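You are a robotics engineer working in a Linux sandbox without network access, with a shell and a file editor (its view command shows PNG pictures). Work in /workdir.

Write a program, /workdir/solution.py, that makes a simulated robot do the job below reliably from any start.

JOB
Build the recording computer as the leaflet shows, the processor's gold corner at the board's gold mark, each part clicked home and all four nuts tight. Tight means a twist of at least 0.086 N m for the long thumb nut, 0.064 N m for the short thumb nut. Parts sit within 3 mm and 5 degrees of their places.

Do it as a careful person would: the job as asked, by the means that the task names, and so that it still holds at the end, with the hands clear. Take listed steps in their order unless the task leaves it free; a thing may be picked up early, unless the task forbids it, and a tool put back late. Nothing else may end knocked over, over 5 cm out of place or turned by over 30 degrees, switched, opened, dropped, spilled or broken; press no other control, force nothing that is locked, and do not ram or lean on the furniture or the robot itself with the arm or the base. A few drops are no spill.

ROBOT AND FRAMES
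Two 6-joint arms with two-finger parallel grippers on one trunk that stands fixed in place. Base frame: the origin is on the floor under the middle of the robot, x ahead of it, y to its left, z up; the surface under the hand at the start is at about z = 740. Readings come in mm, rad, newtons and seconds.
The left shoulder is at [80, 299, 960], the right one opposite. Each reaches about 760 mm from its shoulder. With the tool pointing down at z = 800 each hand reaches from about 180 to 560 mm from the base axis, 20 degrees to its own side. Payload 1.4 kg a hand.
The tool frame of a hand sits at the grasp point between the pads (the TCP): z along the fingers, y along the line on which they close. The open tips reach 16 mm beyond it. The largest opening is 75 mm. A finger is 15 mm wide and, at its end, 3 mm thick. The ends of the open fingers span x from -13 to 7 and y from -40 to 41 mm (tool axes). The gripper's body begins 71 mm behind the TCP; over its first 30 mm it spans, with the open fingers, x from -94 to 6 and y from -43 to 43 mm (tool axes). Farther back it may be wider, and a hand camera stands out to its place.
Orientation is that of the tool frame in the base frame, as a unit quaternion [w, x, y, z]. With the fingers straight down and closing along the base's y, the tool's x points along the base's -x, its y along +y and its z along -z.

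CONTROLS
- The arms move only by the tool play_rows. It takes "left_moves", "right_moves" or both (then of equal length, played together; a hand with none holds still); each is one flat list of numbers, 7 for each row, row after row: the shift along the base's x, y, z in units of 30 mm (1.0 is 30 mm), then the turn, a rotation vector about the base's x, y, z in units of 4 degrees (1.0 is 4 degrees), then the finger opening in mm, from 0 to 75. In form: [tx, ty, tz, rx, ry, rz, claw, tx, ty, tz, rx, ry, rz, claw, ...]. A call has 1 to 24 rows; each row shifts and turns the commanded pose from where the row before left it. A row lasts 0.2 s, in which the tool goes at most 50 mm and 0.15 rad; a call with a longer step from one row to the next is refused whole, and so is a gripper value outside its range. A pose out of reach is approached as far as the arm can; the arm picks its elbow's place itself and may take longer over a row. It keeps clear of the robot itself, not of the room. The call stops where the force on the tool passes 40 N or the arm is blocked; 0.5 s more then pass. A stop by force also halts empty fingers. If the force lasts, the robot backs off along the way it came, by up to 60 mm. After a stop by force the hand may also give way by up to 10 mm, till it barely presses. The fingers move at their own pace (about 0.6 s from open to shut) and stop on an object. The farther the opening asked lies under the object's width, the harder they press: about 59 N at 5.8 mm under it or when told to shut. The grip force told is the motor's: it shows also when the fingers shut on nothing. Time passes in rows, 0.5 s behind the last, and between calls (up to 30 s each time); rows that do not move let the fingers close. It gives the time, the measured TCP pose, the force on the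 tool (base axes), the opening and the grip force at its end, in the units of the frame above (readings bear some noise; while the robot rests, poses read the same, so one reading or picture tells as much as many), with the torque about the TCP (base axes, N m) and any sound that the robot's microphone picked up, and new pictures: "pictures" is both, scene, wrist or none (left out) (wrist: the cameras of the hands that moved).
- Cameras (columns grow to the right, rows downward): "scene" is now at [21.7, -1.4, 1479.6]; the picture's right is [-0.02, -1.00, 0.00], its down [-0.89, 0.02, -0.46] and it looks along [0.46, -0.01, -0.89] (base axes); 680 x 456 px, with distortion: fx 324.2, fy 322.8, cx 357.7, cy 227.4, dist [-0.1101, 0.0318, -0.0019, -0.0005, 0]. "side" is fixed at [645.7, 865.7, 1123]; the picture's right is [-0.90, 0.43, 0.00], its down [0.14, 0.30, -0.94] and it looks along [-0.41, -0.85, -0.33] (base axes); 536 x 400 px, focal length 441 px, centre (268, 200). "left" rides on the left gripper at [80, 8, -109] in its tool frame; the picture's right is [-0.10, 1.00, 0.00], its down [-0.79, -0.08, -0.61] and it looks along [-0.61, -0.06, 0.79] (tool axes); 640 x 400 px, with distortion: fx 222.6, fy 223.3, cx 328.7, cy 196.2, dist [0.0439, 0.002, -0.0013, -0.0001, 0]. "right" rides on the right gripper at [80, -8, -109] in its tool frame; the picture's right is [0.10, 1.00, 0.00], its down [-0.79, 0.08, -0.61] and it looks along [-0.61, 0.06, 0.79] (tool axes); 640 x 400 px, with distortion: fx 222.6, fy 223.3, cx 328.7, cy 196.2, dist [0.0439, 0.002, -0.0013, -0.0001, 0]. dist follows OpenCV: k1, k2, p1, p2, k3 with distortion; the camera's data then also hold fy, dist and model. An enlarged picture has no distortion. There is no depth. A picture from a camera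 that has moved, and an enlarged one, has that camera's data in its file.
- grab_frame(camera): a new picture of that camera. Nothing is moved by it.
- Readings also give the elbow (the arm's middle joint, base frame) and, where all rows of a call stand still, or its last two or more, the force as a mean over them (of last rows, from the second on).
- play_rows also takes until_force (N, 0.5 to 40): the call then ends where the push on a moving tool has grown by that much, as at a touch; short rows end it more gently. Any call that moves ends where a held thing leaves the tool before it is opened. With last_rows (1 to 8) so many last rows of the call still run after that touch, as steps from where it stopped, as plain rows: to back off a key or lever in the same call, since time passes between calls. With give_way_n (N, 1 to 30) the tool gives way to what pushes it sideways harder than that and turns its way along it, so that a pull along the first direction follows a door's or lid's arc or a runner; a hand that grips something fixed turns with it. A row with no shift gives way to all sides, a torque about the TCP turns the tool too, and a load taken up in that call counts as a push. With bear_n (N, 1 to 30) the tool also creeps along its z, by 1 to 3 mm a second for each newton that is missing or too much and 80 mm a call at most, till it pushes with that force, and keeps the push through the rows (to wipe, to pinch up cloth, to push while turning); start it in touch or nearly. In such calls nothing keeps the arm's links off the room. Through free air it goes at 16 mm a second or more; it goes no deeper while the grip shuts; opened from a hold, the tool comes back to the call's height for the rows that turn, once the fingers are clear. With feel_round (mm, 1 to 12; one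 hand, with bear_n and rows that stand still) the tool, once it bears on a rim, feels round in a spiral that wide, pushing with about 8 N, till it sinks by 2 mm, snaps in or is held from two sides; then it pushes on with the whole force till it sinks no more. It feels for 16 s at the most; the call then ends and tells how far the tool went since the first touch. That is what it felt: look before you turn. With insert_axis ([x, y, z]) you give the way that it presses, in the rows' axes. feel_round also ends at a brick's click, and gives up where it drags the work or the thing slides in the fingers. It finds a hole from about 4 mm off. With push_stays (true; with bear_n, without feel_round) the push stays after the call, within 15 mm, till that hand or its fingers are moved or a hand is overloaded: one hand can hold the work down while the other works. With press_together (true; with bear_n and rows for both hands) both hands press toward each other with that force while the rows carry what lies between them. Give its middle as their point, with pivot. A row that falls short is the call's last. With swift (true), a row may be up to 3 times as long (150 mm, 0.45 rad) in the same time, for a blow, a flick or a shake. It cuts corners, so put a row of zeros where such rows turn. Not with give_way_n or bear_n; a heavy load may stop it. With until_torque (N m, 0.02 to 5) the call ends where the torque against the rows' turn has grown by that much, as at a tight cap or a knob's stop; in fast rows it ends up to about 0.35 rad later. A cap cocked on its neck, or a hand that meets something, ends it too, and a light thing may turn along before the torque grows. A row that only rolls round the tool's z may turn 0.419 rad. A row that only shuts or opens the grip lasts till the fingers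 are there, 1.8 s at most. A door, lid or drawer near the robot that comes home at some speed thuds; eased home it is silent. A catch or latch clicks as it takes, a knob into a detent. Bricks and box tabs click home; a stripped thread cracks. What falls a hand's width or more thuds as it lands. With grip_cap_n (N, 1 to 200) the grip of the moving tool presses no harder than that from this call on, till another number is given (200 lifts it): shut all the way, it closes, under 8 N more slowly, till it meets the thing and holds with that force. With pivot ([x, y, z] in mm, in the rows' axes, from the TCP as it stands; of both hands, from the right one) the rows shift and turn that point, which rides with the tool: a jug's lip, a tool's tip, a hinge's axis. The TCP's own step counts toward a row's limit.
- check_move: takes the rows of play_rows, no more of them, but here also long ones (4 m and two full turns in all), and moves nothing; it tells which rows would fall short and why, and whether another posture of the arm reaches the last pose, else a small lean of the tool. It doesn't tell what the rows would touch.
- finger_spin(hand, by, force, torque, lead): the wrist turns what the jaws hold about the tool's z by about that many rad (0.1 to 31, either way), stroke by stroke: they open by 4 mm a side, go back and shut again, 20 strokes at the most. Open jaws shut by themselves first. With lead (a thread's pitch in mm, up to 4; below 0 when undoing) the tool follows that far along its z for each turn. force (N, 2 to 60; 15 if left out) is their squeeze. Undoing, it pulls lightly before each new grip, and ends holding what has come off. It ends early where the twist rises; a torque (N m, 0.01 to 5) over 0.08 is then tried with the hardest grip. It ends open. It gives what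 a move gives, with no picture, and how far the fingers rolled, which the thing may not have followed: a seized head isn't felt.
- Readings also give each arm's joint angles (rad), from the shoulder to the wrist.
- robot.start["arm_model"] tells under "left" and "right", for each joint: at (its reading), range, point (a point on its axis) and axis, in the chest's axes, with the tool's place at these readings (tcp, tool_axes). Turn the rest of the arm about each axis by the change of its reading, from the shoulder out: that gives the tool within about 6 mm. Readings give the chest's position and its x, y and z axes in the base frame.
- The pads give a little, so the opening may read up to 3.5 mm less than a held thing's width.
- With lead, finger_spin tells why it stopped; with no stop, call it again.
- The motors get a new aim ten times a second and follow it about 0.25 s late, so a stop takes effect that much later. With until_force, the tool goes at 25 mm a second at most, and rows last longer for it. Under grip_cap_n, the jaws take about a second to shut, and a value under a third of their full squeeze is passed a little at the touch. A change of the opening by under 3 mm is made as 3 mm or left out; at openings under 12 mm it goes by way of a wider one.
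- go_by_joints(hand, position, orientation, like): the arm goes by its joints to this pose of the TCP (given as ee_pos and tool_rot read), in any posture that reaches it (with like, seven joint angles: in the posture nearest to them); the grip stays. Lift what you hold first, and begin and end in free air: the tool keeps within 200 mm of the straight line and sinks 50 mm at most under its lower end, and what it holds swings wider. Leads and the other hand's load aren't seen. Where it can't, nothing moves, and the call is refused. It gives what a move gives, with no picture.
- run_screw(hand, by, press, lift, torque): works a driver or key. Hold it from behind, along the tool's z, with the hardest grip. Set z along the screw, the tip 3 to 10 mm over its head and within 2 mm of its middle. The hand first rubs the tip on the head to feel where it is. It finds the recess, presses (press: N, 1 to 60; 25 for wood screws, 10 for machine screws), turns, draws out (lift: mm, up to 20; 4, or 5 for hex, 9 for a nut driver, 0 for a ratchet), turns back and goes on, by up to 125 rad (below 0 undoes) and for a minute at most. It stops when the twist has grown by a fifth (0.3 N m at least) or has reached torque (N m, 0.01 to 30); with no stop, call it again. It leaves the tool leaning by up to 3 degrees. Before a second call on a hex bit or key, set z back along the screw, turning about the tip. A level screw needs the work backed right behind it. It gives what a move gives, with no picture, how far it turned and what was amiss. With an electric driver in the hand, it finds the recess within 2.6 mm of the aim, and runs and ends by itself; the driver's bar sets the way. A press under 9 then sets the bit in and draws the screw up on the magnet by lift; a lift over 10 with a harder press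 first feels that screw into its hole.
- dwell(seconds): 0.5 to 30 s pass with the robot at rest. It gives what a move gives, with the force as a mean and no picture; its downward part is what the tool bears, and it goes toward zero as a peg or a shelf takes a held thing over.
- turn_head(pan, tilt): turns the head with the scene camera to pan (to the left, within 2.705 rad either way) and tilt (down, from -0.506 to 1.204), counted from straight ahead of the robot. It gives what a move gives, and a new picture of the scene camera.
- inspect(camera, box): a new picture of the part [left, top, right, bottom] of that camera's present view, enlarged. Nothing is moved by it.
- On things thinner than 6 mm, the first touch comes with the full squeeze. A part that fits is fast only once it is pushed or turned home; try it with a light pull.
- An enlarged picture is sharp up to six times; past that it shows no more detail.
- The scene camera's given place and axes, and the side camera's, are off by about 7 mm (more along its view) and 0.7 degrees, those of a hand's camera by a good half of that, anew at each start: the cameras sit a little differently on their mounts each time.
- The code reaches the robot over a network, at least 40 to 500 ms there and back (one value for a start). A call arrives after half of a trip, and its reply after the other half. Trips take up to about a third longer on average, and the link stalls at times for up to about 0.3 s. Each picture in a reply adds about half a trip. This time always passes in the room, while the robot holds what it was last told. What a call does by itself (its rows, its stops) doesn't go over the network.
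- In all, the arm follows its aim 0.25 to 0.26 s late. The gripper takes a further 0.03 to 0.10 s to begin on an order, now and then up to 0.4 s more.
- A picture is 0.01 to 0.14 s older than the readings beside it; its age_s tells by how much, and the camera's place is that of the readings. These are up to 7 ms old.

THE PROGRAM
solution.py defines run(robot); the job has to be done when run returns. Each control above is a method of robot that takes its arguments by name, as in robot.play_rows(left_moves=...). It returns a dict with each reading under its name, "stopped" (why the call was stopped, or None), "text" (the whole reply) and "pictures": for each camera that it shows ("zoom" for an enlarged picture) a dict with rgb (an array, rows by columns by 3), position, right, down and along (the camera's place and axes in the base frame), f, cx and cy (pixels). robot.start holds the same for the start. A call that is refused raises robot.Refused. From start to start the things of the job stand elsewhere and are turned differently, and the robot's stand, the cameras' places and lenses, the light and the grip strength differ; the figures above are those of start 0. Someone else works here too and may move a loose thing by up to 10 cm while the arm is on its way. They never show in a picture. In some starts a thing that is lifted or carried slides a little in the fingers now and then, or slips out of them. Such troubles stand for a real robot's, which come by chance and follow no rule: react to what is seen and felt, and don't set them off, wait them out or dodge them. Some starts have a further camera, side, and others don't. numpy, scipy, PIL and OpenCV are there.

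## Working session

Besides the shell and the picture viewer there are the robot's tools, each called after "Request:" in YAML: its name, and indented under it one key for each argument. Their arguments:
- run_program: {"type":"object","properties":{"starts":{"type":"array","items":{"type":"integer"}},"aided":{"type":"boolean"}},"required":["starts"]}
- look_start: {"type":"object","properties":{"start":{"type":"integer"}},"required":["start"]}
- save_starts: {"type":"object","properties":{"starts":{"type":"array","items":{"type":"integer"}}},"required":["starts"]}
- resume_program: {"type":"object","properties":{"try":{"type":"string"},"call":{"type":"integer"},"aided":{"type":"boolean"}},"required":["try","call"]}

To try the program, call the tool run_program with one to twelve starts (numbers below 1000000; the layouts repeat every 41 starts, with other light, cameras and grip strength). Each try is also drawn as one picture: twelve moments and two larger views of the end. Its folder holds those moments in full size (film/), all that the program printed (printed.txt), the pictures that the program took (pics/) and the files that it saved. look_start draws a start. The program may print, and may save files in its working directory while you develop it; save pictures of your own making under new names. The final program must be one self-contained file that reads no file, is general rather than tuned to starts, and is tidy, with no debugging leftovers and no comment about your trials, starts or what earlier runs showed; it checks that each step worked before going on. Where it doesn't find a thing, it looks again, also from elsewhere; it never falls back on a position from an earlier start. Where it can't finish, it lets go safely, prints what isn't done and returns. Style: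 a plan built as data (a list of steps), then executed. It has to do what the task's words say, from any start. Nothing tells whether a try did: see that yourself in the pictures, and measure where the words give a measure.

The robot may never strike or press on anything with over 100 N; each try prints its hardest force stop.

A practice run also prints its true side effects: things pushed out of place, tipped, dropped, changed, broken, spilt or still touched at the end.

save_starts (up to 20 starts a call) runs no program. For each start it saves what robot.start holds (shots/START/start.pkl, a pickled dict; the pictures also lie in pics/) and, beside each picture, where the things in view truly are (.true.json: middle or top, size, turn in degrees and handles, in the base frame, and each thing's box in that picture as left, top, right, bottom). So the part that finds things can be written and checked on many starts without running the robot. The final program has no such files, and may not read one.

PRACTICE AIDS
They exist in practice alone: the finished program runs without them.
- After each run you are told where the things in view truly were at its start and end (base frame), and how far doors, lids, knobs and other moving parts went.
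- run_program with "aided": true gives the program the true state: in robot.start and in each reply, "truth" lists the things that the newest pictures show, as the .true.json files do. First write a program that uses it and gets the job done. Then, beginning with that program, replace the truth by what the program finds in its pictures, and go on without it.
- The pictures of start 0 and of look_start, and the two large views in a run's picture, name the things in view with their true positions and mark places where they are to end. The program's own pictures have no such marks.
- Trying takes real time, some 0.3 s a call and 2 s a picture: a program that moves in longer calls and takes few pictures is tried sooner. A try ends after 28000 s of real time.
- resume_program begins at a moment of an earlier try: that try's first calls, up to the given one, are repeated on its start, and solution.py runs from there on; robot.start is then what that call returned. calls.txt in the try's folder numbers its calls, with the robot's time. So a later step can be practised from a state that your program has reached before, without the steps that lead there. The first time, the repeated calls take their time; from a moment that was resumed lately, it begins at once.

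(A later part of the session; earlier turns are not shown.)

```bash
cd /workdir && cat src/d_finding.py src/e_arm.py
```

```text
from c_vision import *

AREA = (130, 780), (-660, 720)
SEARCH_ORDER = [SOUND, MEMORY, CHIP_COOLER, FAN, GRAPHICS, HEAT_SINK, PROCESSOR, DRIVE, SHORT_NUT, LONG_NUT]
NEIGHBOURS = {(MEMORY, MEMORY): [(-32, 0, 20), (32, 0, 20)], (DRIVE, DRIVE): [(35, 0, 50), (-35, 0, 50)],
              (PROCESSOR, DRIVE): [(52, 0, 29), (87, 0, 29)]}


# ---------------------------------------------------------------- finding things in the head's picture

@dataclass(eq=False)
class Thing:
    kind: Kind
    pose: np.ndarray
    rest: Rest
    score: float = 0.0
    seat: np.ndarray = None     # its pose in the frame, once it is built in

    @property
    def body(self):
        return self.kind.shape, self.pose

    @property
    def middle(self):
        return apply(self.pose, self.kind.shape.ball()[0])

    def surround(self, margin):
        """Corners of a box round it."""
        points = apply(self.pose, self.kind.shape.wire)
        return np.array(list(itertools.product(*zip(points.min(0) - margin, points.max(0) + margin))))

    def settled(self):
        """Its pose, put exactly into its rest."""
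        T = about(self.middle, swing(self.pose[:3, :3] @ self.rest.down, -Z)) @ self.pose
        return shift(z=TABLE + self.rest.height - apply(T, self.kind.shape.wire)[:, 2].min()) @ T

    def slack(self, degrees, mm):
        """How firmly it is taken to stay in its rest, and within so much of its place on the table."""
        level = np.r_[self.pose[:3, :3] @ self.rest.level / rad(0.2), 0, 0, 0]
        return spread([self.rest.degrees, self.rest.degrees, degrees], [mm, mm, self.rest.mm]) + np.outer(level, level)


class Finder:
    """Finds things of known kinds in one picture of the table."""

    def __init__(self, picture, bodies, ghosts=()):
        self.picture = picture
        self.bodies = list(bodies)
        self.ghosts = list(ghosts)
        self.view = picture.from_above(*AREA, TABLE, 2.0)
        bare = (self.view.valid * self.view.free_of(self.bodies + picture.screens))[60:-60, 60:260] > 0
        self.wood = np.median(chroma(self.view.rgb[60:-60, 60:260][bare if bare.any() else ~bare]), 0)
        field = edge_field(self.view, 0.5)
        self.corners = cv2.GaussianBlur(norm(field, axis=2), (0, 0), 3) - norm(cv2.GaussianBlur(field, (0, 0), 3), axis=2)

    def peaks(self, evidence, blur, gap, least, count):
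        """Places on the table where the evidence peaks, apart from what is known already."""
        evidence = evidence * self.view.valid * self.view.free_of(self.bodies + self.view.screens, 2)
        evidence = cv2.GaussianBlur(evidence.astype(np.float32), (0, 0), blur / 2)
        places = []
        while len(places) < count and evidence.max() > least:
            place = cv2.minMaxLoc(evidence)[3]
            cv2.circle(evidence, place, int(gap / 2), 0, -1)
            places.append(self.view.on_level(np.array(place), TABLE))
        return places

    def seeds(self, kind):
        """Where to look for a kind: first by its colour, then wherever there are corners."""
        size = kind.shape.ball()[1]
        places = []
        if kind.colour:
            evidence = likeness(self.view.smooth(), self.wood, kind.colour) * (self.corners if kind.colour == "grey" else 1)
            places = self.peaks(evidence, 0.3 * size, 0.9 * size, 0.01, 4)
        return places + self.peaks(self.corners, max(3.0, 0.15 * size), 0.9 * size, 0.04, 3 if places else 12)

    def refine(self, thing, reach):
        """Fits a thing to the picture and scores it."""
        shape, guess = thing.kind.shape, thing.settled()
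        for grain, reaches in ((reach / 3.5, (reach, reach / 2)), (0, (1.6, 0.9))):
            part = self.picture.cut(thing.surround(2 * reach), grain)
            if part is None:
                return thing
            thing.pose, share, _ = fit(shape, thing.pose, [part], self.bodies, thing.slack(20, 10), reaches, guess)
        colour = colour_share(part, self.wood, shape, thing.pose, self.bodies)
        telling = thing.kind.colour or (thing.kind is LONG_NUT and abs(thing.rest.down[2]) < 0.9)
        thing.score = share * (0.5 + 0.5 * colour if telling else 1.0) - 0.04 * thing.rest.rare
        return thing

    def near(self, kind, seed, radius, rests):
        """The best match of a kind within a radius of a place on the table."""
        middle, size = kind.shape.ball()
        cell = float(np.clip(size / 28, 1.0, 4.0))
        tries = []
        for rest in rests:
            folds = (kind.folds or 1000) if abs(rest.down[2]) > 0.99 else 1
            yaws = np.linspace(0, 2 * PI / folds, int(np.ceil(2.6 * size / cell / folds)), endpoint=False)
            poses = [kind.resting(rest, yaw) for yaw in yaws]
            x, y, _ = self.view.on_level(self.view.project(seed), apply(poses[0], middle)[2])
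            found = hunt(self.picture, self.wood, kind.shape, [shift(x, y) @ T for T in poses], radius, cell, self.bodies)
            others = [entry for entry in found if apart(entry[1], found[0][1])[1] > 40]
            tries += [(score, Thing(kind, pose, rest)) for score, pose in found[:1] + others[:1]]
        tries.sort(key=lambda entry: -entry[0])
        things = [self.refine(thing, 2.2 * cell) for score, thing in tries[:4] if score > 0.7 * tries[0][0]]
        taken = [apply(T, middle) for shape, T in self.bodies + self.ghosts if shape is kind.shape]
        things = [thing for thing in things if all(norm(thing.middle - place) > 14 for place in taken)]
        return max(things, key=lambda thing: thing.score, default=None)

    def find(self, kind, hints=(), radius=None, least=0.46):
        """The best match of a kind, or None; it looks at the hinted places first. It counts as known from then on."""
        seeds = list(hints) + ([] if radius else self.seeds(kind))
        best = None
        for rare, seed in itertools.product((False, True), seeds):
            rests = [rest for rest in kind.rests if rest.rare == rare]
            thing = self.near(kind, seed, radius or 0.5 * kind.shape.ball()[1] + 14, rests)
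            if thing and thing.score > (best.score if best else least):
                best = thing
            if best and best.score > 0.58:
                break
        if best:
            self.bodies.append(best.body)
        return best

    def behind(self, point):
        """The place on the table that the camera sees behind a point."""
        return self.view.on_level(self.view.project(point), TABLE)

    def parts(self, wanted, former=()):
        """Looks for one part of each kind listed, first where such parts were before or may stand in a row."""
        found = []
        for kind in sorted(wanted, key=SEARCH_ORDER.index):
            hints = [apply(thing.pose, place) for thing in found for place in NEIGHBOURS.get((thing.kind, kind), ())]
            hints = [thing.middle for thing in former if thing.kind is kind] + hints
            hints = [self.behind(point) for point in hints if all(norm(point - t.middle) > 15 for t in found)]
            thing = self.find(kind, hints)
            found += [thing] if thing else []
        return found

    def furniture(self, frame, parts, former=()):
        """The racks, from the parts that stand in them or else from the picture, and the pin board."""
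        found = []
        x, y, _ = frame.middle
        for kind, owners, seed in ((MEMORY_RACK, {MEMORY: (0, 0, 0)}, (x + 100, y + 300)),
                                   (STAND, {PROCESSOR: (35, 0, 0)}, (x + 120, y - 350)),
                                   (CARD_RACK, {GRAPHICS: (97, -30, 0), SOUND: (97, 30, 0)}, (x - 100, y + 330)),
                                   (PIN_BOARD, {}, (x - 130, y - 330))):
            standing = [thing for thing in parts if thing.kind in owners and thing.rest is thing.kind.rests[0]]
            thing = next((thing for thing in former if thing.kind is kind), None)
            if standing and not (thing and self.refine(thing, 2).score > 0.25):
                place = np.mean([apply(thing.pose, owners[thing.kind]) for thing in standing], 0)
                thing = Thing(kind, flat(*place[:2], yaw_of(standing[0].pose)), kind.rests[0])
            elif not standing:
                thing = self.find(kind, [thing.middle if thing else np.r_[seed, TABLE]], 120 if thing else 190, 0.25) or thing
            found += [thing] if thing else []
        return found
from d_finding import *


# ---------------------------------------------------------------- kinematics

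UPPER_ARM, FOREARM, ELBOW_BEND, WRIST = 264.0, 252.24, 0.2402, 74.0
WRIST_TO_TOOL = np.array([44.0, 0.0, 166.3])
LOWEST = np.array([-2.583, -1.535, 0.035, -1.535, 0.035, -2.059])
HIGHEST = np.array([3.019, 2.059, 3.054, 1.535, 3.106, 2.059])


def joint_places(side, q):
    """Shoulder, elbow and the two wrist points."""
    angles = np.array([q[1], q[1] + q[2] - ELBOW_BEND, q[1] + q[2] + q[3]])
    lengths = np.array([UPPER_ARM, FOREARM, WRIST])
    out, up = (np.r_[0, np.cumsum(lengths * part(angles))] for part in (np.sin, np.cos))
    return np.c_[60 + (20 + out) * np.cos(q[0]), side * ((20 + out) * np.sin(q[0]) - 300), 960 + up]


def tool_pose(side, q):
    T = turn(Z * side * q[0]) @ turn(Y * (q[1] + q[2] + q[3])) @ turn(X * side * (q[4] - PI / 2)) @ turn(Z * side * q[5])
    return at(T, joint_places(side, q)[3] + T[:3, :3] @ WRIST_TO_TOOL)


def joints_for(side, T):
    """The joint angles for tool poses, and the room (rad) that is left to the nearest limit; negative if out of reach."""
    x, y, z = np.moveaxis(T[..., :3, 3] - T[..., :3, :3] @ WRIST_TO_TOOL - (60, -300 * side, 960), -1, 0)
    yaw = np.arctan2(y, x)
    c, s = np.cos(yaw)[..., None], np.sin(yaw)[..., None]
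    ahead, aside = c * T[..., 0, :3] + s * T[..., 1, :3], c * T[..., 1, :3] - s * T[..., 0, :3]
    pitch = np.arctan2(ahead[..., 2], T[..., 2, 2]) % (2 * PI)
    out, up = np.hypot(x, y) - 20 - WRIST * np.sin(pitch), z - WRIST * np.cos(pitch)
    cosine = (out * out + up * up - UPPER_ARM ** 2 - FOREARM ** 2) / (2 * UPPER_ARM * FOREARM)
    bend = np.arccos(np.clip(cosine, -1, 1))
    lift = np.arctan2(out, up) - np.arctan2(FOREARM * np.sin(bend), UPPER_ARM + FOREARM * np.cos(bend))
    q = np.stack([side * yaw, lift, bend + ELBOW_BEND, pitch - lift - bend - ELBOW_BEND,
                  PI / 2 - side * np.arcsin(np.clip(aside[..., 2], -1, 1)), side * np.arctan2(aside[..., 0], aside[..., 1])], -1)
    return q, np.minimum(room_of(q), 5 * (0.995 - cosine))


def room_of(q):
    """How far joint angles are from the limits and from the wrist's singular poses."""
    return np.minimum(np.minimum(q - LOWEST, HIGHEST - q).min(-1), 1.2 - abs(q[..., 4] - PI / 2))


def gravity(side, q):
    """The torque (N m) of the arm's own weight at each joint."""
    places, T = joint_places(side, q), tool_pose(side, q)
    centres = np.vstack([(places[:3] + places[1:]) / 2, places[3], apply(T, (-42, 0, -95))])
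    weights = 0.00981 * np.array([1.47, 0.98, 0.47, 0.4, 0.9])
    pitch = np.array([-side * np.sin(q[0]), np.cos(q[0]), 0])
    hinges = [pitch, pitch, pitch, side * np.cross(pitch, unit(places[3] - places[2])), side * T[:3, 2]]
    levers = [weights[k:] @ (centres[k:] - places[min(k, 3)]) for k in range(5)]
    return np.r_[0, (np.cross(levers, -Z) * hinges).sum(1)]


class Calibration:
    """A Kalman filter on how the true pose of a tool differs from the pose that is read.

    Its state holds six values each for the arm's base, the joints' offsets, their sag, their play, the tool,
    and a rest in each joint that is forgotten as the arm moves on.
    """
    MEAN = np.r_[np.zeros(12), rad([0, 0.03, 0.08, 0.5, 0.7, 0.5]), rad([0.1] * 6), np.zeros(12)]
    SPREAD = np.r_[rad([1] * 3), [9] * 3, rad([2.5] * 6), rad([0.01, 0.03, 0.06, 0.3, 0.3, 0.1]), rad([0.08] * 6),
                   rad([0.5] * 3), [1.5] * 3, rad([0.12] * 6)]

    def __init__(self, side, q):
        self.side = side
        self.q = q
        self.heading = np.zeros(6)
        self.state = self.MEAN.copy()
        self.cover = np.diag(self.SPREAD ** 2)

    def slip(self, q, state, heading):
        """True joint angles less those read."""
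        offset, sag, play, _, rest = state[6:].reshape(5, 6)
        load = gravity(self.side, q)
        lean = np.tanh(load / 0.08)
        return offset + sag * load + play * (lean - (1 - abs(lean)) * heading) + rest

    def true_pose(self, state=None, q=None):
        """The true pose of the tool when these joint angles are read."""
        state, q = self.state if state is None else state, self.q if q is None else q
        middle = tool_pose(self.side, q + self.slip(q, state, self.heading))
        return nudged(np.eye(4), state[:6]) @ middle @ nudged(np.eye(4), state[24:30])

    def bare_joints(self, T):
        return joints_for(self.side, inv(nudged(np.eye(4), self.state[:6])) @ T @ inv(nudged(np.eye(4), self.state[24:30])))

    def joints(self, T):
        """The joint angles that are read when the tool truly is at T."""
        q = self.bare_joints(T)[0]
        return q - self.slip(q, self.state, self.heading)

    def room(self, T):
        """The room that the joints have left when the tool truly is at these poses."""
        bare = self.bare_joints(T)[0]
        q = bare - self.state[6:12] - self.state[12:18] * (0, 8, 5.5, 0, 0, 0)
        wrist = T[..., :3, 3] - T[..., :3, :3] @ WRIST_TO_TOOL
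        bend = np.minimum(q[..., 2], bare[..., 2]) - ELBOW_BEND
        return np.minimum(np.minimum(room_of(q), 0.7 * (bend - 0.15)), (wrist[..., 0] - 100) / 400)

    def moved(self, q):
        change, self.q = q - self.q, q
        self.heading = np.clip(self.heading + change / 0.004, -1, 1)
        keep = np.r_[np.ones(30), np.full(6, np.exp(-norm(change) / 0.8))]
        self.state *= keep
        self.cover = self.cover * np.outer(keep, keep) + np.diag((1 - keep ** 2) * self.SPREAD ** 2)

    def slopes(self, state, mount):
        here = self.true_pose(state) @ mount
        steps = np.diag(1e-3 * self.SPREAD)
        return np.array([step_to(here, self.true_pose(state + step) @ mount) for step in steps]).T / steps.diagonal()

    def observe(self, mount, seen, cover):
        """Takes in where a point of the hand was seen; False if that is too unlikely."""
        state = self.state
        for _ in range(2):
            J = self.slopes(state, mount)
            miss = step_to(self.true_pose(state) @ mount, seen) + J @ (state - self.state)
            total = J @ self.cover @ J.T + cover
            gain = np.linalg.solve(total, J @ self.cover).T
            state = self.state + gain @ miss
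        if miss @ np.linalg.solve(total, miss) > 150:
            return False
        self.state, self.cover = state, self.cover - gain @ total @ gain.T
        return True


# ---------------------------------------------------------------- an arm

def between(A, B, mm, angle):
    """Poses on the straight way from A to B, in steps no longer than given."""
    step = step_to(A, B)
    count = max(1, math.ceil(norm(step[3:]) / mm), math.ceil(norm(step[:3]) / angle))
    return [nudged(A, step * k / count) for k in range(1, count + 1)]


class Arm:
    """One arm, moved and read in true poses."""

    def __init__(self, rig, hand):
        self.rig = rig
        self.hand = hand
        self.side = HANDS[hand]
        self.command = self.reading
        self.trail = np.zeros(6)
        self.opening = 75.0
        self.lens = rig.lenses[hand]
        self.mount = inv(self.reading) @ self.lens.pose
        self.calibration = Calibration(self.side, joints_for(self.side, self.reading)[0])
        self.held = None
        self.hold = None            # the held thing's pose in the tool's frame

    def read(self, name):
        return np.array(self.rig.readings[f"{self.hand}_{name}"], float)

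    @property
    def reading(self):
        return at(turn(Rotation.from_quat(np.roll(self.read("tool_rot"), -1)).as_rotvec()), self.read("ee_pos"))

    @property
    def width(self):
        return float(self.read("grip_width"))

    @property
    def pose(self):
        return self.calibration.true_pose()

    def bodies(self, T, opening=None):
        """The hand and the forearm with the tool at a pose."""
        opening = max(self.opening, self.width) if opening is None else opening
        _, elbow, wrist, _ = joint_places(self.side, self.calibration.bare_joints(T)[0])
        return hand_bodies(T, opening) + [(FOREARM_SHAPE, at(swing(Z, elbow - wrist), wrist))]

    def update(self):
        self.calibration.moved(joints_for(self.side, self.reading)[0])
        if self.held:
            self.held.pose = self.pose @ self.hold

    def play(self, commands, opening=None, **options):
        """Plays one row for each commanded pose. Gives the last reply."""
        self.opening = self.opening if opening is None else float(np.clip(opening, 0, 75))
        commands = [T for A, B in zip([self.command] + commands, commands) for T in between(A, B, 48, 0.147)]
        for first in range(0, len(commands), 24):
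            rows = []
            for T in commands[first:first + 24]:
                step, self.command = step_to(self.command, T), T
                rows += [*step[3:] / 30, *step[:3] / rad(4), self.opening]
            reply = self.rig.call("play_rows", **{self.hand + "_moves": [float(v) for v in rows]}, **options)
            if reply["stopped"]:
                self.command = self.reading
                break
        return reply

    def follow(self, poses, opening=None, **options):
        """Goes through true poses, a row for each."""
        commands = [tool_pose(self.side, self.calibration.joints(T)) for T in poses]
        return self.play([nudged(T, self.trail) for T in commands], opening, **options)

    def go(self, T, pace=12.0, opening=None, **options):
        """Goes straight to a pose at so many mm a row."""
        return self.follow(between(self.pose, T, pace, pace / 250), opening, **options)

    def settle(self, T, mm=0.7, tries=5):
        """Corrects the command until the tool rests at a pose."""
        for _ in range(tries):
            miss = step_to(self.pose, T)
            if norm(miss[3:]) < mm and norm(miss[:3]) < mm / 80:
                break
            self.trail = np.clip(self.trail + 0.7 * miss, -TRAIL, TRAIL)
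            self.follow([T])

    def grip(self, opening, force=200):
        return self.play([self.command], opening, grip_cap_n=force)

    def picture(self, box, tool=None):
        """An enlarged picture by the hand's camera, with the tool at its own pose unless one is given."""
        shot, tool = self.rig.inspect(self.hand, box), self.pose if tool is None else tool
        return Picture(shot["rgb"], shot["f"], (shot["cx"], shot["cy"]), tool @ self.mount, finger_bodies(tool, self.width))

    def close_up(self, points, tool=None):
        tool = self.pose if tool is None else tool
        return self.picture(self.lens.box(apply(inv(tool @ self.mount), points), 4), tool)

    def find_mount(self):
        """Finds the camera's place on the hand from the outline of the fingers."""
        views = []
        for opening in (40, 75):
            self.grip(opening)
            picture = self.picture(self.lens.box(apply(inv(self.mount), [(0, -52, 0), (0, 52, 0)]), 0))
            picture.pose, picture.screens = self.mount, []
            views.append((finger_outline(self.width), picture))
        tries = []
        for x, y in itertools.product((-8, -4, 0, 4, 8), (-6, -2, 2, 6)):
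            T, total = shift(x, y), 0.0
            for reaches, (shape, picture) in zip(((3, 1.5), (1.5,), (1.5,)), views + views[:1]):
                T, share, _ = fit(shape, T, [picture], [], spread(0.4, 5), reaches, np.eye(4))
                total += share
            tries.append((total, T))
        total, T = max(tries, key=lambda entry: entry[0])
        prior, guess = spread(0.25, 5), np.eye(4)
        for shape, picture in views:
            T, share, prior = fit(shape, T, [picture], [], prior, (0.8, 0.5), guess)
            guess = T
        self.mount = inv(T) @ self.mount
        return share


TRAIL = np.r_[rad([3] * 3), [20] * 3]


class Lens:
    """Where points fall in the plain view of a camera."""

    def __init__(self, shot):
        self.pose = camera_pose(shot)
        self.size = np.array(shot["rgb"].shape[1::-1])
        self.matrix = np.array([[shot["f"], 0, shot["cx"]], [0, shot.get("fy", shot["f"]), shot["cy"]], [0, 0, 1]])
        self.dist = np.array(shot.get("dist", np.zeros(5)), float)

    def pixels(self, points):
        """Pixels of points that are given in the camera's own frame."""
        points = np.array(points, float)
        points[:, 2] = np.maximum(points[:, 2], norm(points[:, :2], axis=1) / 1.8 + 1)
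        return cv2.projectPoints(points, np.zeros(3), np.zeros(3), self.matrix, self.dist)[0][:, 0]

    def box(self, points, margin):
        """The smallest box, shaped like the whole view, that shows these points."""
        pixels = np.clip(self.pixels(points), 0, self.size)
        half = self.size * np.clip(((np.ptp(pixels, axis=0) + 2 * margin) / self.size).max(), 1 / 6, 1) / 2
        middle = np.clip((pixels.min(0) + pixels.max(0)) / 2, half, self.size - half)
        return [int(round(v)) for v in np.r_[middle - half, middle + half]]


class Rig:
    """The robot's controls, its newest readings and its two arms."""

    def __init__(self, robot):
        self.robot = robot
        self.readings = {key: value for key, value in robot.start.items() if key != "pictures"}
        self.lenses = {name: Lens(shot) for name, shot in robot.start["pictures"].items()}
        self.arms = [Arm(self, hand) for hand in HANDS]
        self.sounds = ""

    def ask(self, control, **arguments):
        try:
            reply = getattr(self.robot, control)(**arguments)
        except self.robot.Refused as refusal:
            raise Trouble(f"{control} was refused: {refusal}") from refusal
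        self.sounds += "".join(line for line in reply["text"].splitlines() if line.startswith("heard"))
        return reply

    def call(self, control, **arguments):
        reply = self.ask(control, **arguments)
        self.readings.update({key: value for key, value in reply.items() if key != "pictures"})
        for arm in self.arms:
            arm.update()
        return reply

    def inspect(self, camera, box):
        return self.ask("inspect", camera=camera, box=box)["pictures"]["zoom"]
```

```bash
cd /workdir && cat src/f_bench.py src/g_planning.py
```

```text
from e_arm import *

HEAD = {"pan": 0.03, "tilt": 1.08}
WIDE_VIEW = [80, 0, 560, 300]
SEEN = 0.45         # the share of its edges that has to be found for a thing to count as seen


# ---------------------------------------------------------------- what is known of the table

class Bench:
    """The things on the table and the looks by which they are kept track of. The head's camera sets the world's axes."""

    def __init__(self, rig, kinds):
        self.rig = rig
        self.kinds = kinds
        self.things = []
        self.ghosts = []            # bodies that a close look showed not to be there
        self.head = self.frame = self.rim = self.table_chart = self.board_chart = None

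    def bodies(self, *but):
        return [thing.body for thing in self.things if thing not in but]

    def missing(self):
        return list((Counter(self.kinds) - Counter(thing.kind for thing in self.things)).elements())

    def on_table(self, points, margin):
        """Which points lie among the things that stood on the table, and so surely over it."""
        return (points[:, :2] @ self.rim[:, :2].T + self.rim[:, 2]).max(1) < -margin

    def move_frame(self, pose):
        self.frame.pose = self.board_chart.frame = flat(*pose[:2, 3], yaw_of(pose))
        for thing in self.things:
            if thing.seat is not None:
                thing.pose = self.frame.pose @ thing.seat

    def panorama(self):
        """The whole table at the head camera's sharpest."""
        lens = self.rig.lenses["scene"]
        grid = np.array(list(itertools.product(np.arange(150, 781, 30), np.arange(-660, 721, 30), (TABLE, TABLE + 60))))
        pixels = lens.pixels(apply(inv(self.head), grid))
        pixels = pixels[((pixels > 0) & (pixels < lens.size)).all(1)]
        width, height = (math.ceil(v / 6) for v in lens.size)
        tiles = []
        for top in range(int(pixels[:, 1].min()), int(pixels[:, 1].max()) - 8, height - 6):
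            columns = pixels[(pixels[:, 1] >= top) & (pixels[:, 1] < top + height), 0]
            count = math.ceil((np.ptp(columns) - 8) / (width - 8))
            for left in np.linspace(columns.min(), columns.max() - width, count).astype(int).tolist():
                shot = self.rig.inspect("scene", [left, top, left + width, top + height])
                tiles.append(Picture(shot["rgb"], shot["f"], (shot["cx"], shot["cy"]), self.head))
        whole = mosaic(tiles)
        whole.screens = [(TRUNK, np.eye(4))]
        return whole

    def first_view(self):
        """Turns the head to the table, finds the frame and levels the world's axes by it."""
        self.head = camera_pose(self.rig.call("turn_head", **HEAD)["pictures"]["scene"])
        self.rig.call("dwell", seconds=2)
        picture = self.panorama()
        found = Finder(picture, []).find(FRAME)
        if not found:
            raise Trouble("the frame is not to be seen")
        self.frame = Thing(FRAME, flat(*found.pose[:2, 3], yaw_of(found.pose)), Rest(-Z, 8.6, 0.1, 0.2))
        self.head = picture.pose = self.frame.pose @ inv(found.pose) @ self.head
        self.board_chart = Chart([picture], self.frame.pose, pm(122), pm(122), BOARD_TOP, 0.5, 16)
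        return picture

    def later_view(self):
        """Looks again, and finds the frame again."""
        picture = self.panorama()
        found = Finder(picture, []).near(FRAME, self.frame.middle, 200, [self.frame.rest])
        if found and found.score > 0.35:
            self.move_frame(found.pose)
        return picture

    def survey(self):
        """Finds all loose things anew with the head's camera and charts the table."""
        picture = self.later_view() if self.frame else self.first_view()
        fixed = [self.frame] + [thing for thing in self.things if thing.seat is not None]
        former, self.things = [thing for thing in self.things if thing not in fixed], fixed
        finder = Finder(picture, self.bodies(), self.ghosts)
        x = max(self.frame.pose[0, 3] + 280, 640)
        foot = finder.find(LEAFLET_FOOT, [np.array([x, 0, TABLE])], 220, 0.3)
        self.things.append(Thing(LEAFLET, foot.pose if foot else flat(x - 40, 0, 0), LEAFLET.rests[0]))
        finder.bodies.append(self.things[-1].body)
        parts = finder.parts(self.missing(), former)
        self.things += parts + finder.furniture(self.frame, parts, former)
        if self.rim is None:
            feet = [thing.middle[None] for thing in self.things] + [apply(self.frame.pose, FRAME.shape.corners[0] * 0.9)]
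            self.rim = ConvexHull(np.vstack(feet)[:, :2]).equations
        self.table_chart = Chart([picture], np.eye(4), (130, 860), (-700, 760), TABLE, 1.0, 36)
        self.table_chart.forget(picture, self.bodies() + picture.screens)
        LOG("survey", [(t.kind.name, round(t.score, 2)) for t in self.things if 0 < t.score < 0.6], "missing", [k.name for k in self.missing()])
        SHOT(picture.cut(np.array([[160, -560, 740], [160, 600, 740], [760, 620, 740], [760, -550, 740]]), 1.0), self.bodies(), "survey")

    def look(self, arm, box=WIDE_VIEW):
        """A picture by a hand's camera; it also tells the arm where it truly is."""
        picture = arm.picture(box)
        J = arm.calibration.slopes(arm.calibration.state, arm.mount @ shift(z=250))[3:]
        doubt = np.sqrt(np.trace(J @ arm.calibration.cover @ J.T))
        for reach in sorted({float(np.clip(3 * doubt, 5, 40)), 40.0}):
            picture.pose = arm.pose @ arm.mount
            count, cover = locate(picture, [self.table_chart, self.board_chart], self.bodies(), reach, 4, 15)
            before = arm.pose  # dev
            placed = count >= (25 if reach > 12 else 10) and arm.calibration.observe(
                arm.mount, picture.pose, 2 * cover + np.linalg.inv(spread(0.04, 0.15)))
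            LOG("  look", arm.hand, round(doubt, 1), round(reach), count, placed, ST(before, arm.pose))
            if placed:
                break
        arm.update()
        picture.pose, picture.screens = arm.pose @ arm.mount, finger_bodies(arm.pose, arm.width)
        return picture

    def strained_pose(self, arm):
        """The true pose of a tool that presses on something, and so bends the arm."""
        picture = arm.picture(WIDE_VIEW)
        locate(picture, [self.table_chart, self.board_chart], self.bodies(), 8, 1, 4)
        return picture.pose @ inv(arm.mount)

    def sight(self, arm, thing, mm, rests=None):
        """Fits a resting thing, known to about so many mm, to a close-up; True if it is there."""
        picture = arm.close_up(thing.surround(2 * mm + 4))
        tries = []
        for rest in rests or [thing.rest]:
            way = thing.middle - self.head[:3, 3]
            other = Thing(thing.kind, shift(*way * (rest.height - thing.rest.height) / way[2]) @ thing.pose, rest)
            prior = other.slack(np.degrees(mm / thing.kind.shape.ball()[1]), mm)
            guess = other.settled() if rest.mm < 2 else other.pose
            tries.append((*recognise(picture, thing.kind.shape, guess, self.bodies(thing), prior), rest))
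        pose, share, rest = max(tries, key=lambda entry: entry[1])
        LOG("  sight", thing.kind.name, [round(t[1], 2) for t in tries], ST(thing.pose, pose))
        SHOT(picture, [(thing.kind.shape, pose)], "sight")
        if share > SEEN:
            thing.pose, thing.rest, thing.score = pose, rest, share
        return share > SEEN

    def seek(self, picture, thing):
        """Looks for a thing round its last place; True if it is found, else it is struck off."""
        finder = Finder(picture, self.bodies(thing))
        found = finder.find(thing.kind, [finder.behind(thing.middle)], 45) or finder.find(thing.kind, least=0.55)
        LOG("  seek", thing.kind.name, found and (round(found.score, 2), ST(thing.pose, found.pose)))
        SHOT(picture, [(found or thing).body], "seek")
        if found:
            thing.pose, thing.rest = found.pose, found.rest
        else:
            self.ghosts.append(thing.body)
            self.things.remove(thing)
        return bool(found)

    def check_hold(self, arm, picture, tool):
        """Fits the held thing to a picture, as it was held or as it may have slipped."""
        thing, guess = arm.held, tool @ arm.hold
        shape, others = thing.kind.shape, self.bodies(thing)
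        pose, share, _ = fit(shape, guess, [picture], others, spread_in(tool, guess, (0.3, 0.08, 0.3), (0.1, 0.2, 0.1)), (1.2, 0.7))
        slipped, better = recognise(picture, shape, guess, others, spread_in(tool, guess, (0.5, 4, 0.5), (3, 0.3, 3)))
        if better < 0.8 * thing.score:
            slipped, better = max((slipped, better), recognise(
                picture, shape, guess, others, spread_in(tool, guess, (0.5, 12, 0.5), (7, 0.3, 7))), key=lambda entry: entry[1])
        LOG("  hold %.2f %.2f" % (share, better), ST(arm.hold, inv(tool) @ slipped), "SLIP" if better > share + 0.08 else "")
        if better > share + 0.08:
            pose, share = slipped, better
        arm.hold = inv(tool) @ pose
        arm.update()
        return share
from f_bench import *

HOVER = 30.0        # mm between a grasp and the pose from which it is approached
ROOMY = 30.0        # mm that a travelling hand keeps from all things
SURROUNDINGS = [(TABLE_TOP, np.eye(4)), (TRUNK, np.eye(4))]
MEETING_PLACES = np.array([axes(*R.T, place) for place in ((360, 0, 960), (430, 0, 940))
                           for R in Rotation.random(1500, random_state=0).as_matrix()])


# ---------------------------------------------------------------- planning who takes a part how

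def opening_for(grasp, gap=4.0):
    return min(75.0, grasp.width + 2 * gap)


@dataclass(eq=False)
class Stance:
    """An arm with a grasp on a part that is in some place."""
    arm: Arm
    grasp: Grasp
    place: np.ndarray           # the part's pose
    likeness: np.ndarray        # the turn of the part in which the grasp is meant
    cost: float = 0.0
    in_air: bool = False

    @property
    def tool(self):
        return self.place @ self.likeness @ self.grasp.pose

    def away(self, mm):
        """The move by which the tool backs off on the way by which it comes and goes."""
        return shift(*mm * (-self.tool[:3, 2] if self.in_air else Z))


class Planner:
    """Finds stances that bring a part to its seat: take, put, and in between set down and take again, or hand over."""

    def __init__(self, bench, thing, seat, rise, spoiled=()):
        self.bench = bench
        self.thing = thing
        self.kind = thing.kind
        self.rise = rise
        self.spoiled = spoiled
        self.obstacles = SURROUNDINGS + [other.body for other in bench.things if other is not thing and not (
            other.kind is PIN_BOARD and clearance([thing.body], [other.body], 0) < -4)]
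        self.holds = list(itertools.product(bench.rig.arms, self.kind.grasps))
        self.places = {"start": thing.pose[None], "seat": seat[None], "air": MEETING_PLACES, "table": self.spots()}
        self.costs = functools.cache(self.costs)
        self.checked = functools.cache(self.checked)
        self.tipped = functools.cache(self.tipped)
        self.link = functools.cache(self.link)

    def spots(self):
        """Poses in which the part may be set down, well within what surely is table."""
        rests = [rest for rest in self.kind.rests if rest.height == 0 and self.kind not in (MEMORY, DRIVE)
                 and (self.kind.folds == 0 or rest.down[2] < -0.99 or self.kind in (GRAPHICS, SOUND) and not rest.rare)]
        grid = np.array(list(itertools.product(np.arange(220, 600, 20), np.arange(-460, 461, 20), [TABLE + 8])))
        free = np.min([(apply(inv(T), grid) @ planes[:, :3].T + planes[:, 3]).max(1)
                       for shape, T in self.bench.bodies(self.thing) for planes, _, _ in shape.solids], 0)
        good = self.bench.on_table(grid, 10) & (free > self.kind.shape.ball()[1] + 18)
        chosen = set()
        for aim in ((330, -330), (330, 330), (260, 0), (300, -150), (300, 150), (420, -250), (420, 250), (430, -400)):
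            fault = norm(grid[good, :2] - aim, axis=1) - 2 * np.minimum(free[good], 90)
            chosen |= {tuple(grid[good][fault.argmin(), :2])} if good.any() else set()
        poses = [shift(*spot) @ self.kind.resting(rest, yaw) for spot in sorted(chosen) for rest in rests
                 for yaw in rad(np.arange(0, 360 / ((self.kind.folds or 360) if abs(rest.down[2]) > 0.99 else 1), 30))]
        return np.array(poses).reshape(-1, 4, 4)

    def costs(self, hold, where):
        """What a hold costs in each place and likeness, going by reach and tilt alone."""
        arm, grasp = hold
        tools = self.places[where][:, None] @ (self.kind.likenesses[:1 if where == "air" else None] @ grasp.pose)
        room = arm.calibration.room(tools)
        if where == "air":
            room = np.minimum(room, arm.calibration.room(tools @ shift(z=-1.5 * HOVER)))
            cost = 3 * np.maximum(0.5 - room, 0) + np.maximum(tools[..., 2, 2], 0)
        else:
            room = np.minimum(room, arm.calibration.room(shift(z=HOVER + self.rise * (where == "seat")) @ tools) + 0.02)
            tilt = np.arccos(np.clip(-tools[..., 2, 2], -1, 1))
            cost = 4 * np.maximum(0.2 - room, 0) + (2.0 if where == "seat" else 0.7) * tilt ** 2
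            cost += 3 * abs(tools[..., 2, 1]) * (self.kind.folds == 0)
            low = (tools[..., 2, :3] @ np.vstack(PALM.corners).T).min(-1) + tools[..., 2, 3]
            room = np.where((tilt > 1.6) | (low < TABLE + 6), 0, room)
        return np.where(room > 0.04, cost, np.inf)

    def tightness(self, stance, rise=0.0):
        """What the tight spots of a stance cost; infinite if the hand would touch something."""
        least = np.inf
        for mm in (0, 0.5 * HOVER, HOVER + rise):
            bodies = stance.arm.bodies(stance.away(mm) @ stance.tool, opening_for(stance.grasp, 3))
            least = min(least, clearance(bodies[:2], self.obstacles, 5) + (0.8 if mm == 0 else 0))
            least = min(least, clearance(bodies[2:], self.obstacles, 10) - 5) if least >= 1 else least
            if least < 1 or stance.in_air and clearance(bodies + [(self.kind.shape, stance.place)], self.obstacles, 30) < 30:
                return np.inf
        return 1.5 / least - 0.3

    def checked(self, hold, where, place, likeness):
        """The stance with all its costs, or None if it would touch something."""
        stance = Stance(*hold, self.places[where][place], self.kind.likenesses[likeness], in_air=where == "air")
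        stance.cost = self.costs(hold, where)[place, likeness] + self.tightness(stance, self.rise * (where == "seat"))
        stance.cost += sum(3.0 for arm, T in self.spoiled if arm is stance.arm and max(apart(T, stance.tool)) < 12)
        return stance if stance.cost < np.inf else None

    def ends(self, where, holds):
        """The best stance of each hold at the start or the seat, cheapest first."""
        best = []
        for hold in holds:
            costs, stances = self.costs(hold, where)[0], []
            for likeness in np.argsort(costs)[:np.isfinite(costs).sum()]:
                if all(stance.cost > costs[likeness] + 0.1 for stance in stances):
                    stances += filter(None, [self.checked(hold, where, 0, likeness)])
            best += sorted(stances, key=lambda stance: stance.cost)[:1]
        return sorted(best, key=lambda stance: stance.cost + stance.grasp.cost)

    def set_down(self, giver, taker):
        """Stances in which one hold sets the part down and another takes it."""
        costs = [self.costs(hold, "table") for hold in (giver, taker)]
        total = costs[0].min(1, initial=np.inf) + costs[1].min(1, initial=np.inf)
        for place in np.argsort(total)[:min(8, np.isfinite(total).sum())]:
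            pair = [next(filter(None, (self.checked(hold, "table", place, likeness)
                                       for likeness in np.argsort(cost[place])[:4] if cost[place, likeness] < np.inf)), None)
                    for hold, cost in zip((giver, taker), costs)]
            if all(pair):
                return 2.0 + pair[0].cost + pair[1].cost, pair

    def tipped(self, hold):
        """A short nut may be let go tipped a little, and falls into its rest; so a hold may pass for these."""
        arm, grasp = hold
        turns = [about((0, 0, 12), turn(Y * rad(angle))) for angle in (-15, 15) if self.kind is SHORT_NUT]
        return [(arm, Grasp(grasp.pose @ T, grasp.width, grasp.cost)) for T in turns]

    def hand_over(self, giver, taker):
        """Stances in which one hand passes the part to the other."""
        options = []
        for likeness in self.kind.likenesses[::1 if self.kind.folds else 3]:
            hold = taker[0], Grasp(likeness @ taker[1].pose, taker[1].width, 0)
            hands = [hand_bodies(grasp.pose, opening_for(grasp, 6)) for _, grasp in (giver, hold)]
            gap = clearance([hands[0][2]], hands[1], 32) / 4
            gap = min(gap, clearance([hands[1][2]], hands[0][:2], 32) / 4) if gap > 3 else gap
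            gap = min(gap, clearance(hands[0][:2], hands[1][:2], 8)) if gap > 3 else gap
            if gap > 3:
                total = (self.costs(giver, "air") + self.costs(hold, "air"))[:, 0]
                for place in np.argsort(total)[:min(3, np.isfinite(total).sum())]:
                    pair = [self.checked(one, "air", place, 0) for one in (giver, hold)]
                    if all(pair) and clearance(*(s.arm.bodies(s.tool, 20)[2:] for s in pair), 20) > 12:
                        pair[1] = Stance(*taker, pair[1].place, likeness, pair[1].cost, True)
                        options.append((2.5 + 8 / gap + pair[0].cost + pair[1].cost, pair))
                        break
        return min(options, key=lambda option: option[0], default=None)

    def link(self, giver, taker):
        """The cheapest way, and its cost, for the part to pass from one hold to another."""
        options = [self.set_down(giver, taker)]
        options += [] if options[0] else [self.set_down(hold, taker) for hold in self.tipped(giver)]
        options += [self.hand_over(giver, taker)] if giver[0] is not taker[0] and self.kind is not SHORT_NUT else []
        return min(filter(None, options), key=lambda option: option[0], default=None)

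    def route(self, holder=None):
        """The cost and the stances, in pairs for taking the part and for putting it; no stances if there is no way."""
        if holder:
            hold = holder, Grasp(inv(holder.hold), holder.width + 1, 0)
            firsts, lasts = [Stance(*hold, self.thing.pose, np.eye(4))], self.ends("seat", self.holds + [hold])
        else:
            firsts, lasts = self.ends("start", self.holds), self.ends("seat", self.holds)
        pairs = [(a.cost + a.grasp.cost + b.cost + 2 * b.grasp.cost, a, b) for a in firsts for b in lasts]
        pairs.sort(key=lambda entry: entry[0])
        cost, best = min(((cost, [a, b]) for cost, a, b in pairs if (a.arm, a.grasp) == (b.arm, b.grasp)),
                         key=lambda entry: entry[0], default=(np.inf, None))
        for count, (ends, a, b) in enumerate(pairs):
            if ends + 2.5 > cost or count > (300 if best else 1500):
                break
            link = self.link((a.arm, a.grasp), (b.arm, b.grasp))
            if link and ends + link[0] < cost:
                cost, best = ends + link[0], [a, *link[1], b]
        order = np.random.default_rng(0).random(len(self.holds)) + [grasp.cost for _, grasp in self.holds]
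        for (ends, a, b), k in itertools.product(pairs[:1] + pairs[1:60:12], np.argsort(order)):
            if ends + 7 > cost:
                break
            one = self.link((a.arm, a.grasp), self.holds[k])
            two = one and ends + one[0] + 3 < cost and self.link(self.holds[k], (b.arm, b.grasp))
            if two and ends + one[0] + two[0] < cost:
                cost, best = ends + one[0] + two[0], [a, *one[1], *two[1], b]
        return cost, best

    def stroke(self):
        """The stance from which a seated nut is best turned clockwise, and through what angle; None if there is none."""
        def longest(good):
            runs = [next(n for n in range(15) if n == 14 or not good((first - n) % 24)) for first in range(24)]
            return max(runs), int(np.argmax(runs))

        def worth(hold, run):
            return run - 3 * self.costs(hold, "seat")[0].min() - 10 * hold[1].cost - 5 * any(
                arm is hold[0] for arm, _ in self.spoiled)

        bounds = {hold: longest(lambda k: self.costs(hold, "seat")[0, k] < np.inf)[0] for hold in self.holds}
        best = -np.inf, None
        for hold in sorted((hold for hold in bounds if bounds[hold] > 2), key=lambda hold: -worth(hold, bounds[hold])):
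            if worth(hold, bounds[hold]) > best[0]:
                run, first = longest(lambda k: self.costs(hold, "seat")[0, k] < np.inf and self.checked(hold, "seat", 0, k))
                if run > 2 and worth(hold, run) > best[0]:
                    best = worth(hold, run), (self.checked(hold, "seat", 0, first), rad(15) * (run - 1))
        return best[1]


# ---------------------------------------------------------------- planning the way of an arm

def find_way(arm, target, obstacles):
    """Joint angles along a way to the target that keeps more clear of all things the farther it is from its ends."""
    calibration, rng = arm.calibration, np.random.default_rng(0)
    first, last = calibration.q, calibration.joints(target)

    def gap(T):
        movers = arm.bodies(T) + ([(arm.held.kind.shape, T @ arm.hold)] if arm.held else [])
        return min(clearance(movers, obstacles + SURROUNDINGS[1:], ROOMY), 0.4 * clearance(movers, SURROUNDINGS[:1], ROOMY / 0.4))

    ends = [(T, gap(T)) for T in (arm.pose, target)]

    def clear(q):
        T = calibration.true_pose(q=q)
        need = min(min(0.7 * room, room) - 0.5 + 0.2 * norm(T[:3, 3] - end[:3, 3]) for end, room in ends)
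        return gap(T) >= min(need, ROOMY)

    def stretch(a, b):
        count = max(1, math.ceil((abs(b - a) @ (450, 450, 350, 250, 200, 120)) / 45))
        return [a + (b - a) * k / count for k in range(1, count + 1)]

    backed = [T for end, _ in ends for mm in (40, 90, 150) for T in (shift(z=mm) @ end, end @ shift(z=-mm))]
    nodes = [first, last] + [calibration.joints(T) for T in backed if calibration.room(T) > 0.03]
    for width in (0.15, 0.3, 0.5, 0.7):
        nodes += [first + (last - first) * rng.random() + width * (rng.normal(size=6) - (0, 1, 0, 0, 0, 0)) for _ in range(30)]
        nodes[2:] = [q for q in nodes[2:] if room_of(q) > 0.03 and q[2] > 0.45 and tool_pose(arm.side, q)[0, 3] > 170 and clear(q)]
        lengths = norm((np.array(nodes)[:, None] - nodes) * (3, 3, 2, 1, 1, 0.5), axis=2) + 0.2
        good = set()
        for _ in range(60):
            total, after = dijkstra(lengths, indices=1, return_predecessors=True)
            if np.isinf(total[0]):
                break
            chain = [0]
            while chain[-1] != 1:
                chain.append(after[chain[-1]])
            for a, b in zip(chain, chain[1:]):
                if (a, b) not in good and not all(clear(q) for q in stretch(nodes[a], nodes[b])[:-1]):
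                    lengths[a, b] = lengths[b, a] = np.inf
                    break
                good.add((a, b))
            else:
                return [q for a, b in zip(chain, chain[1:]) for q in stretch(nodes[a], nodes[b])]
    raise Trouble(f"there is no clear way for the {arm.hand} arm")
```

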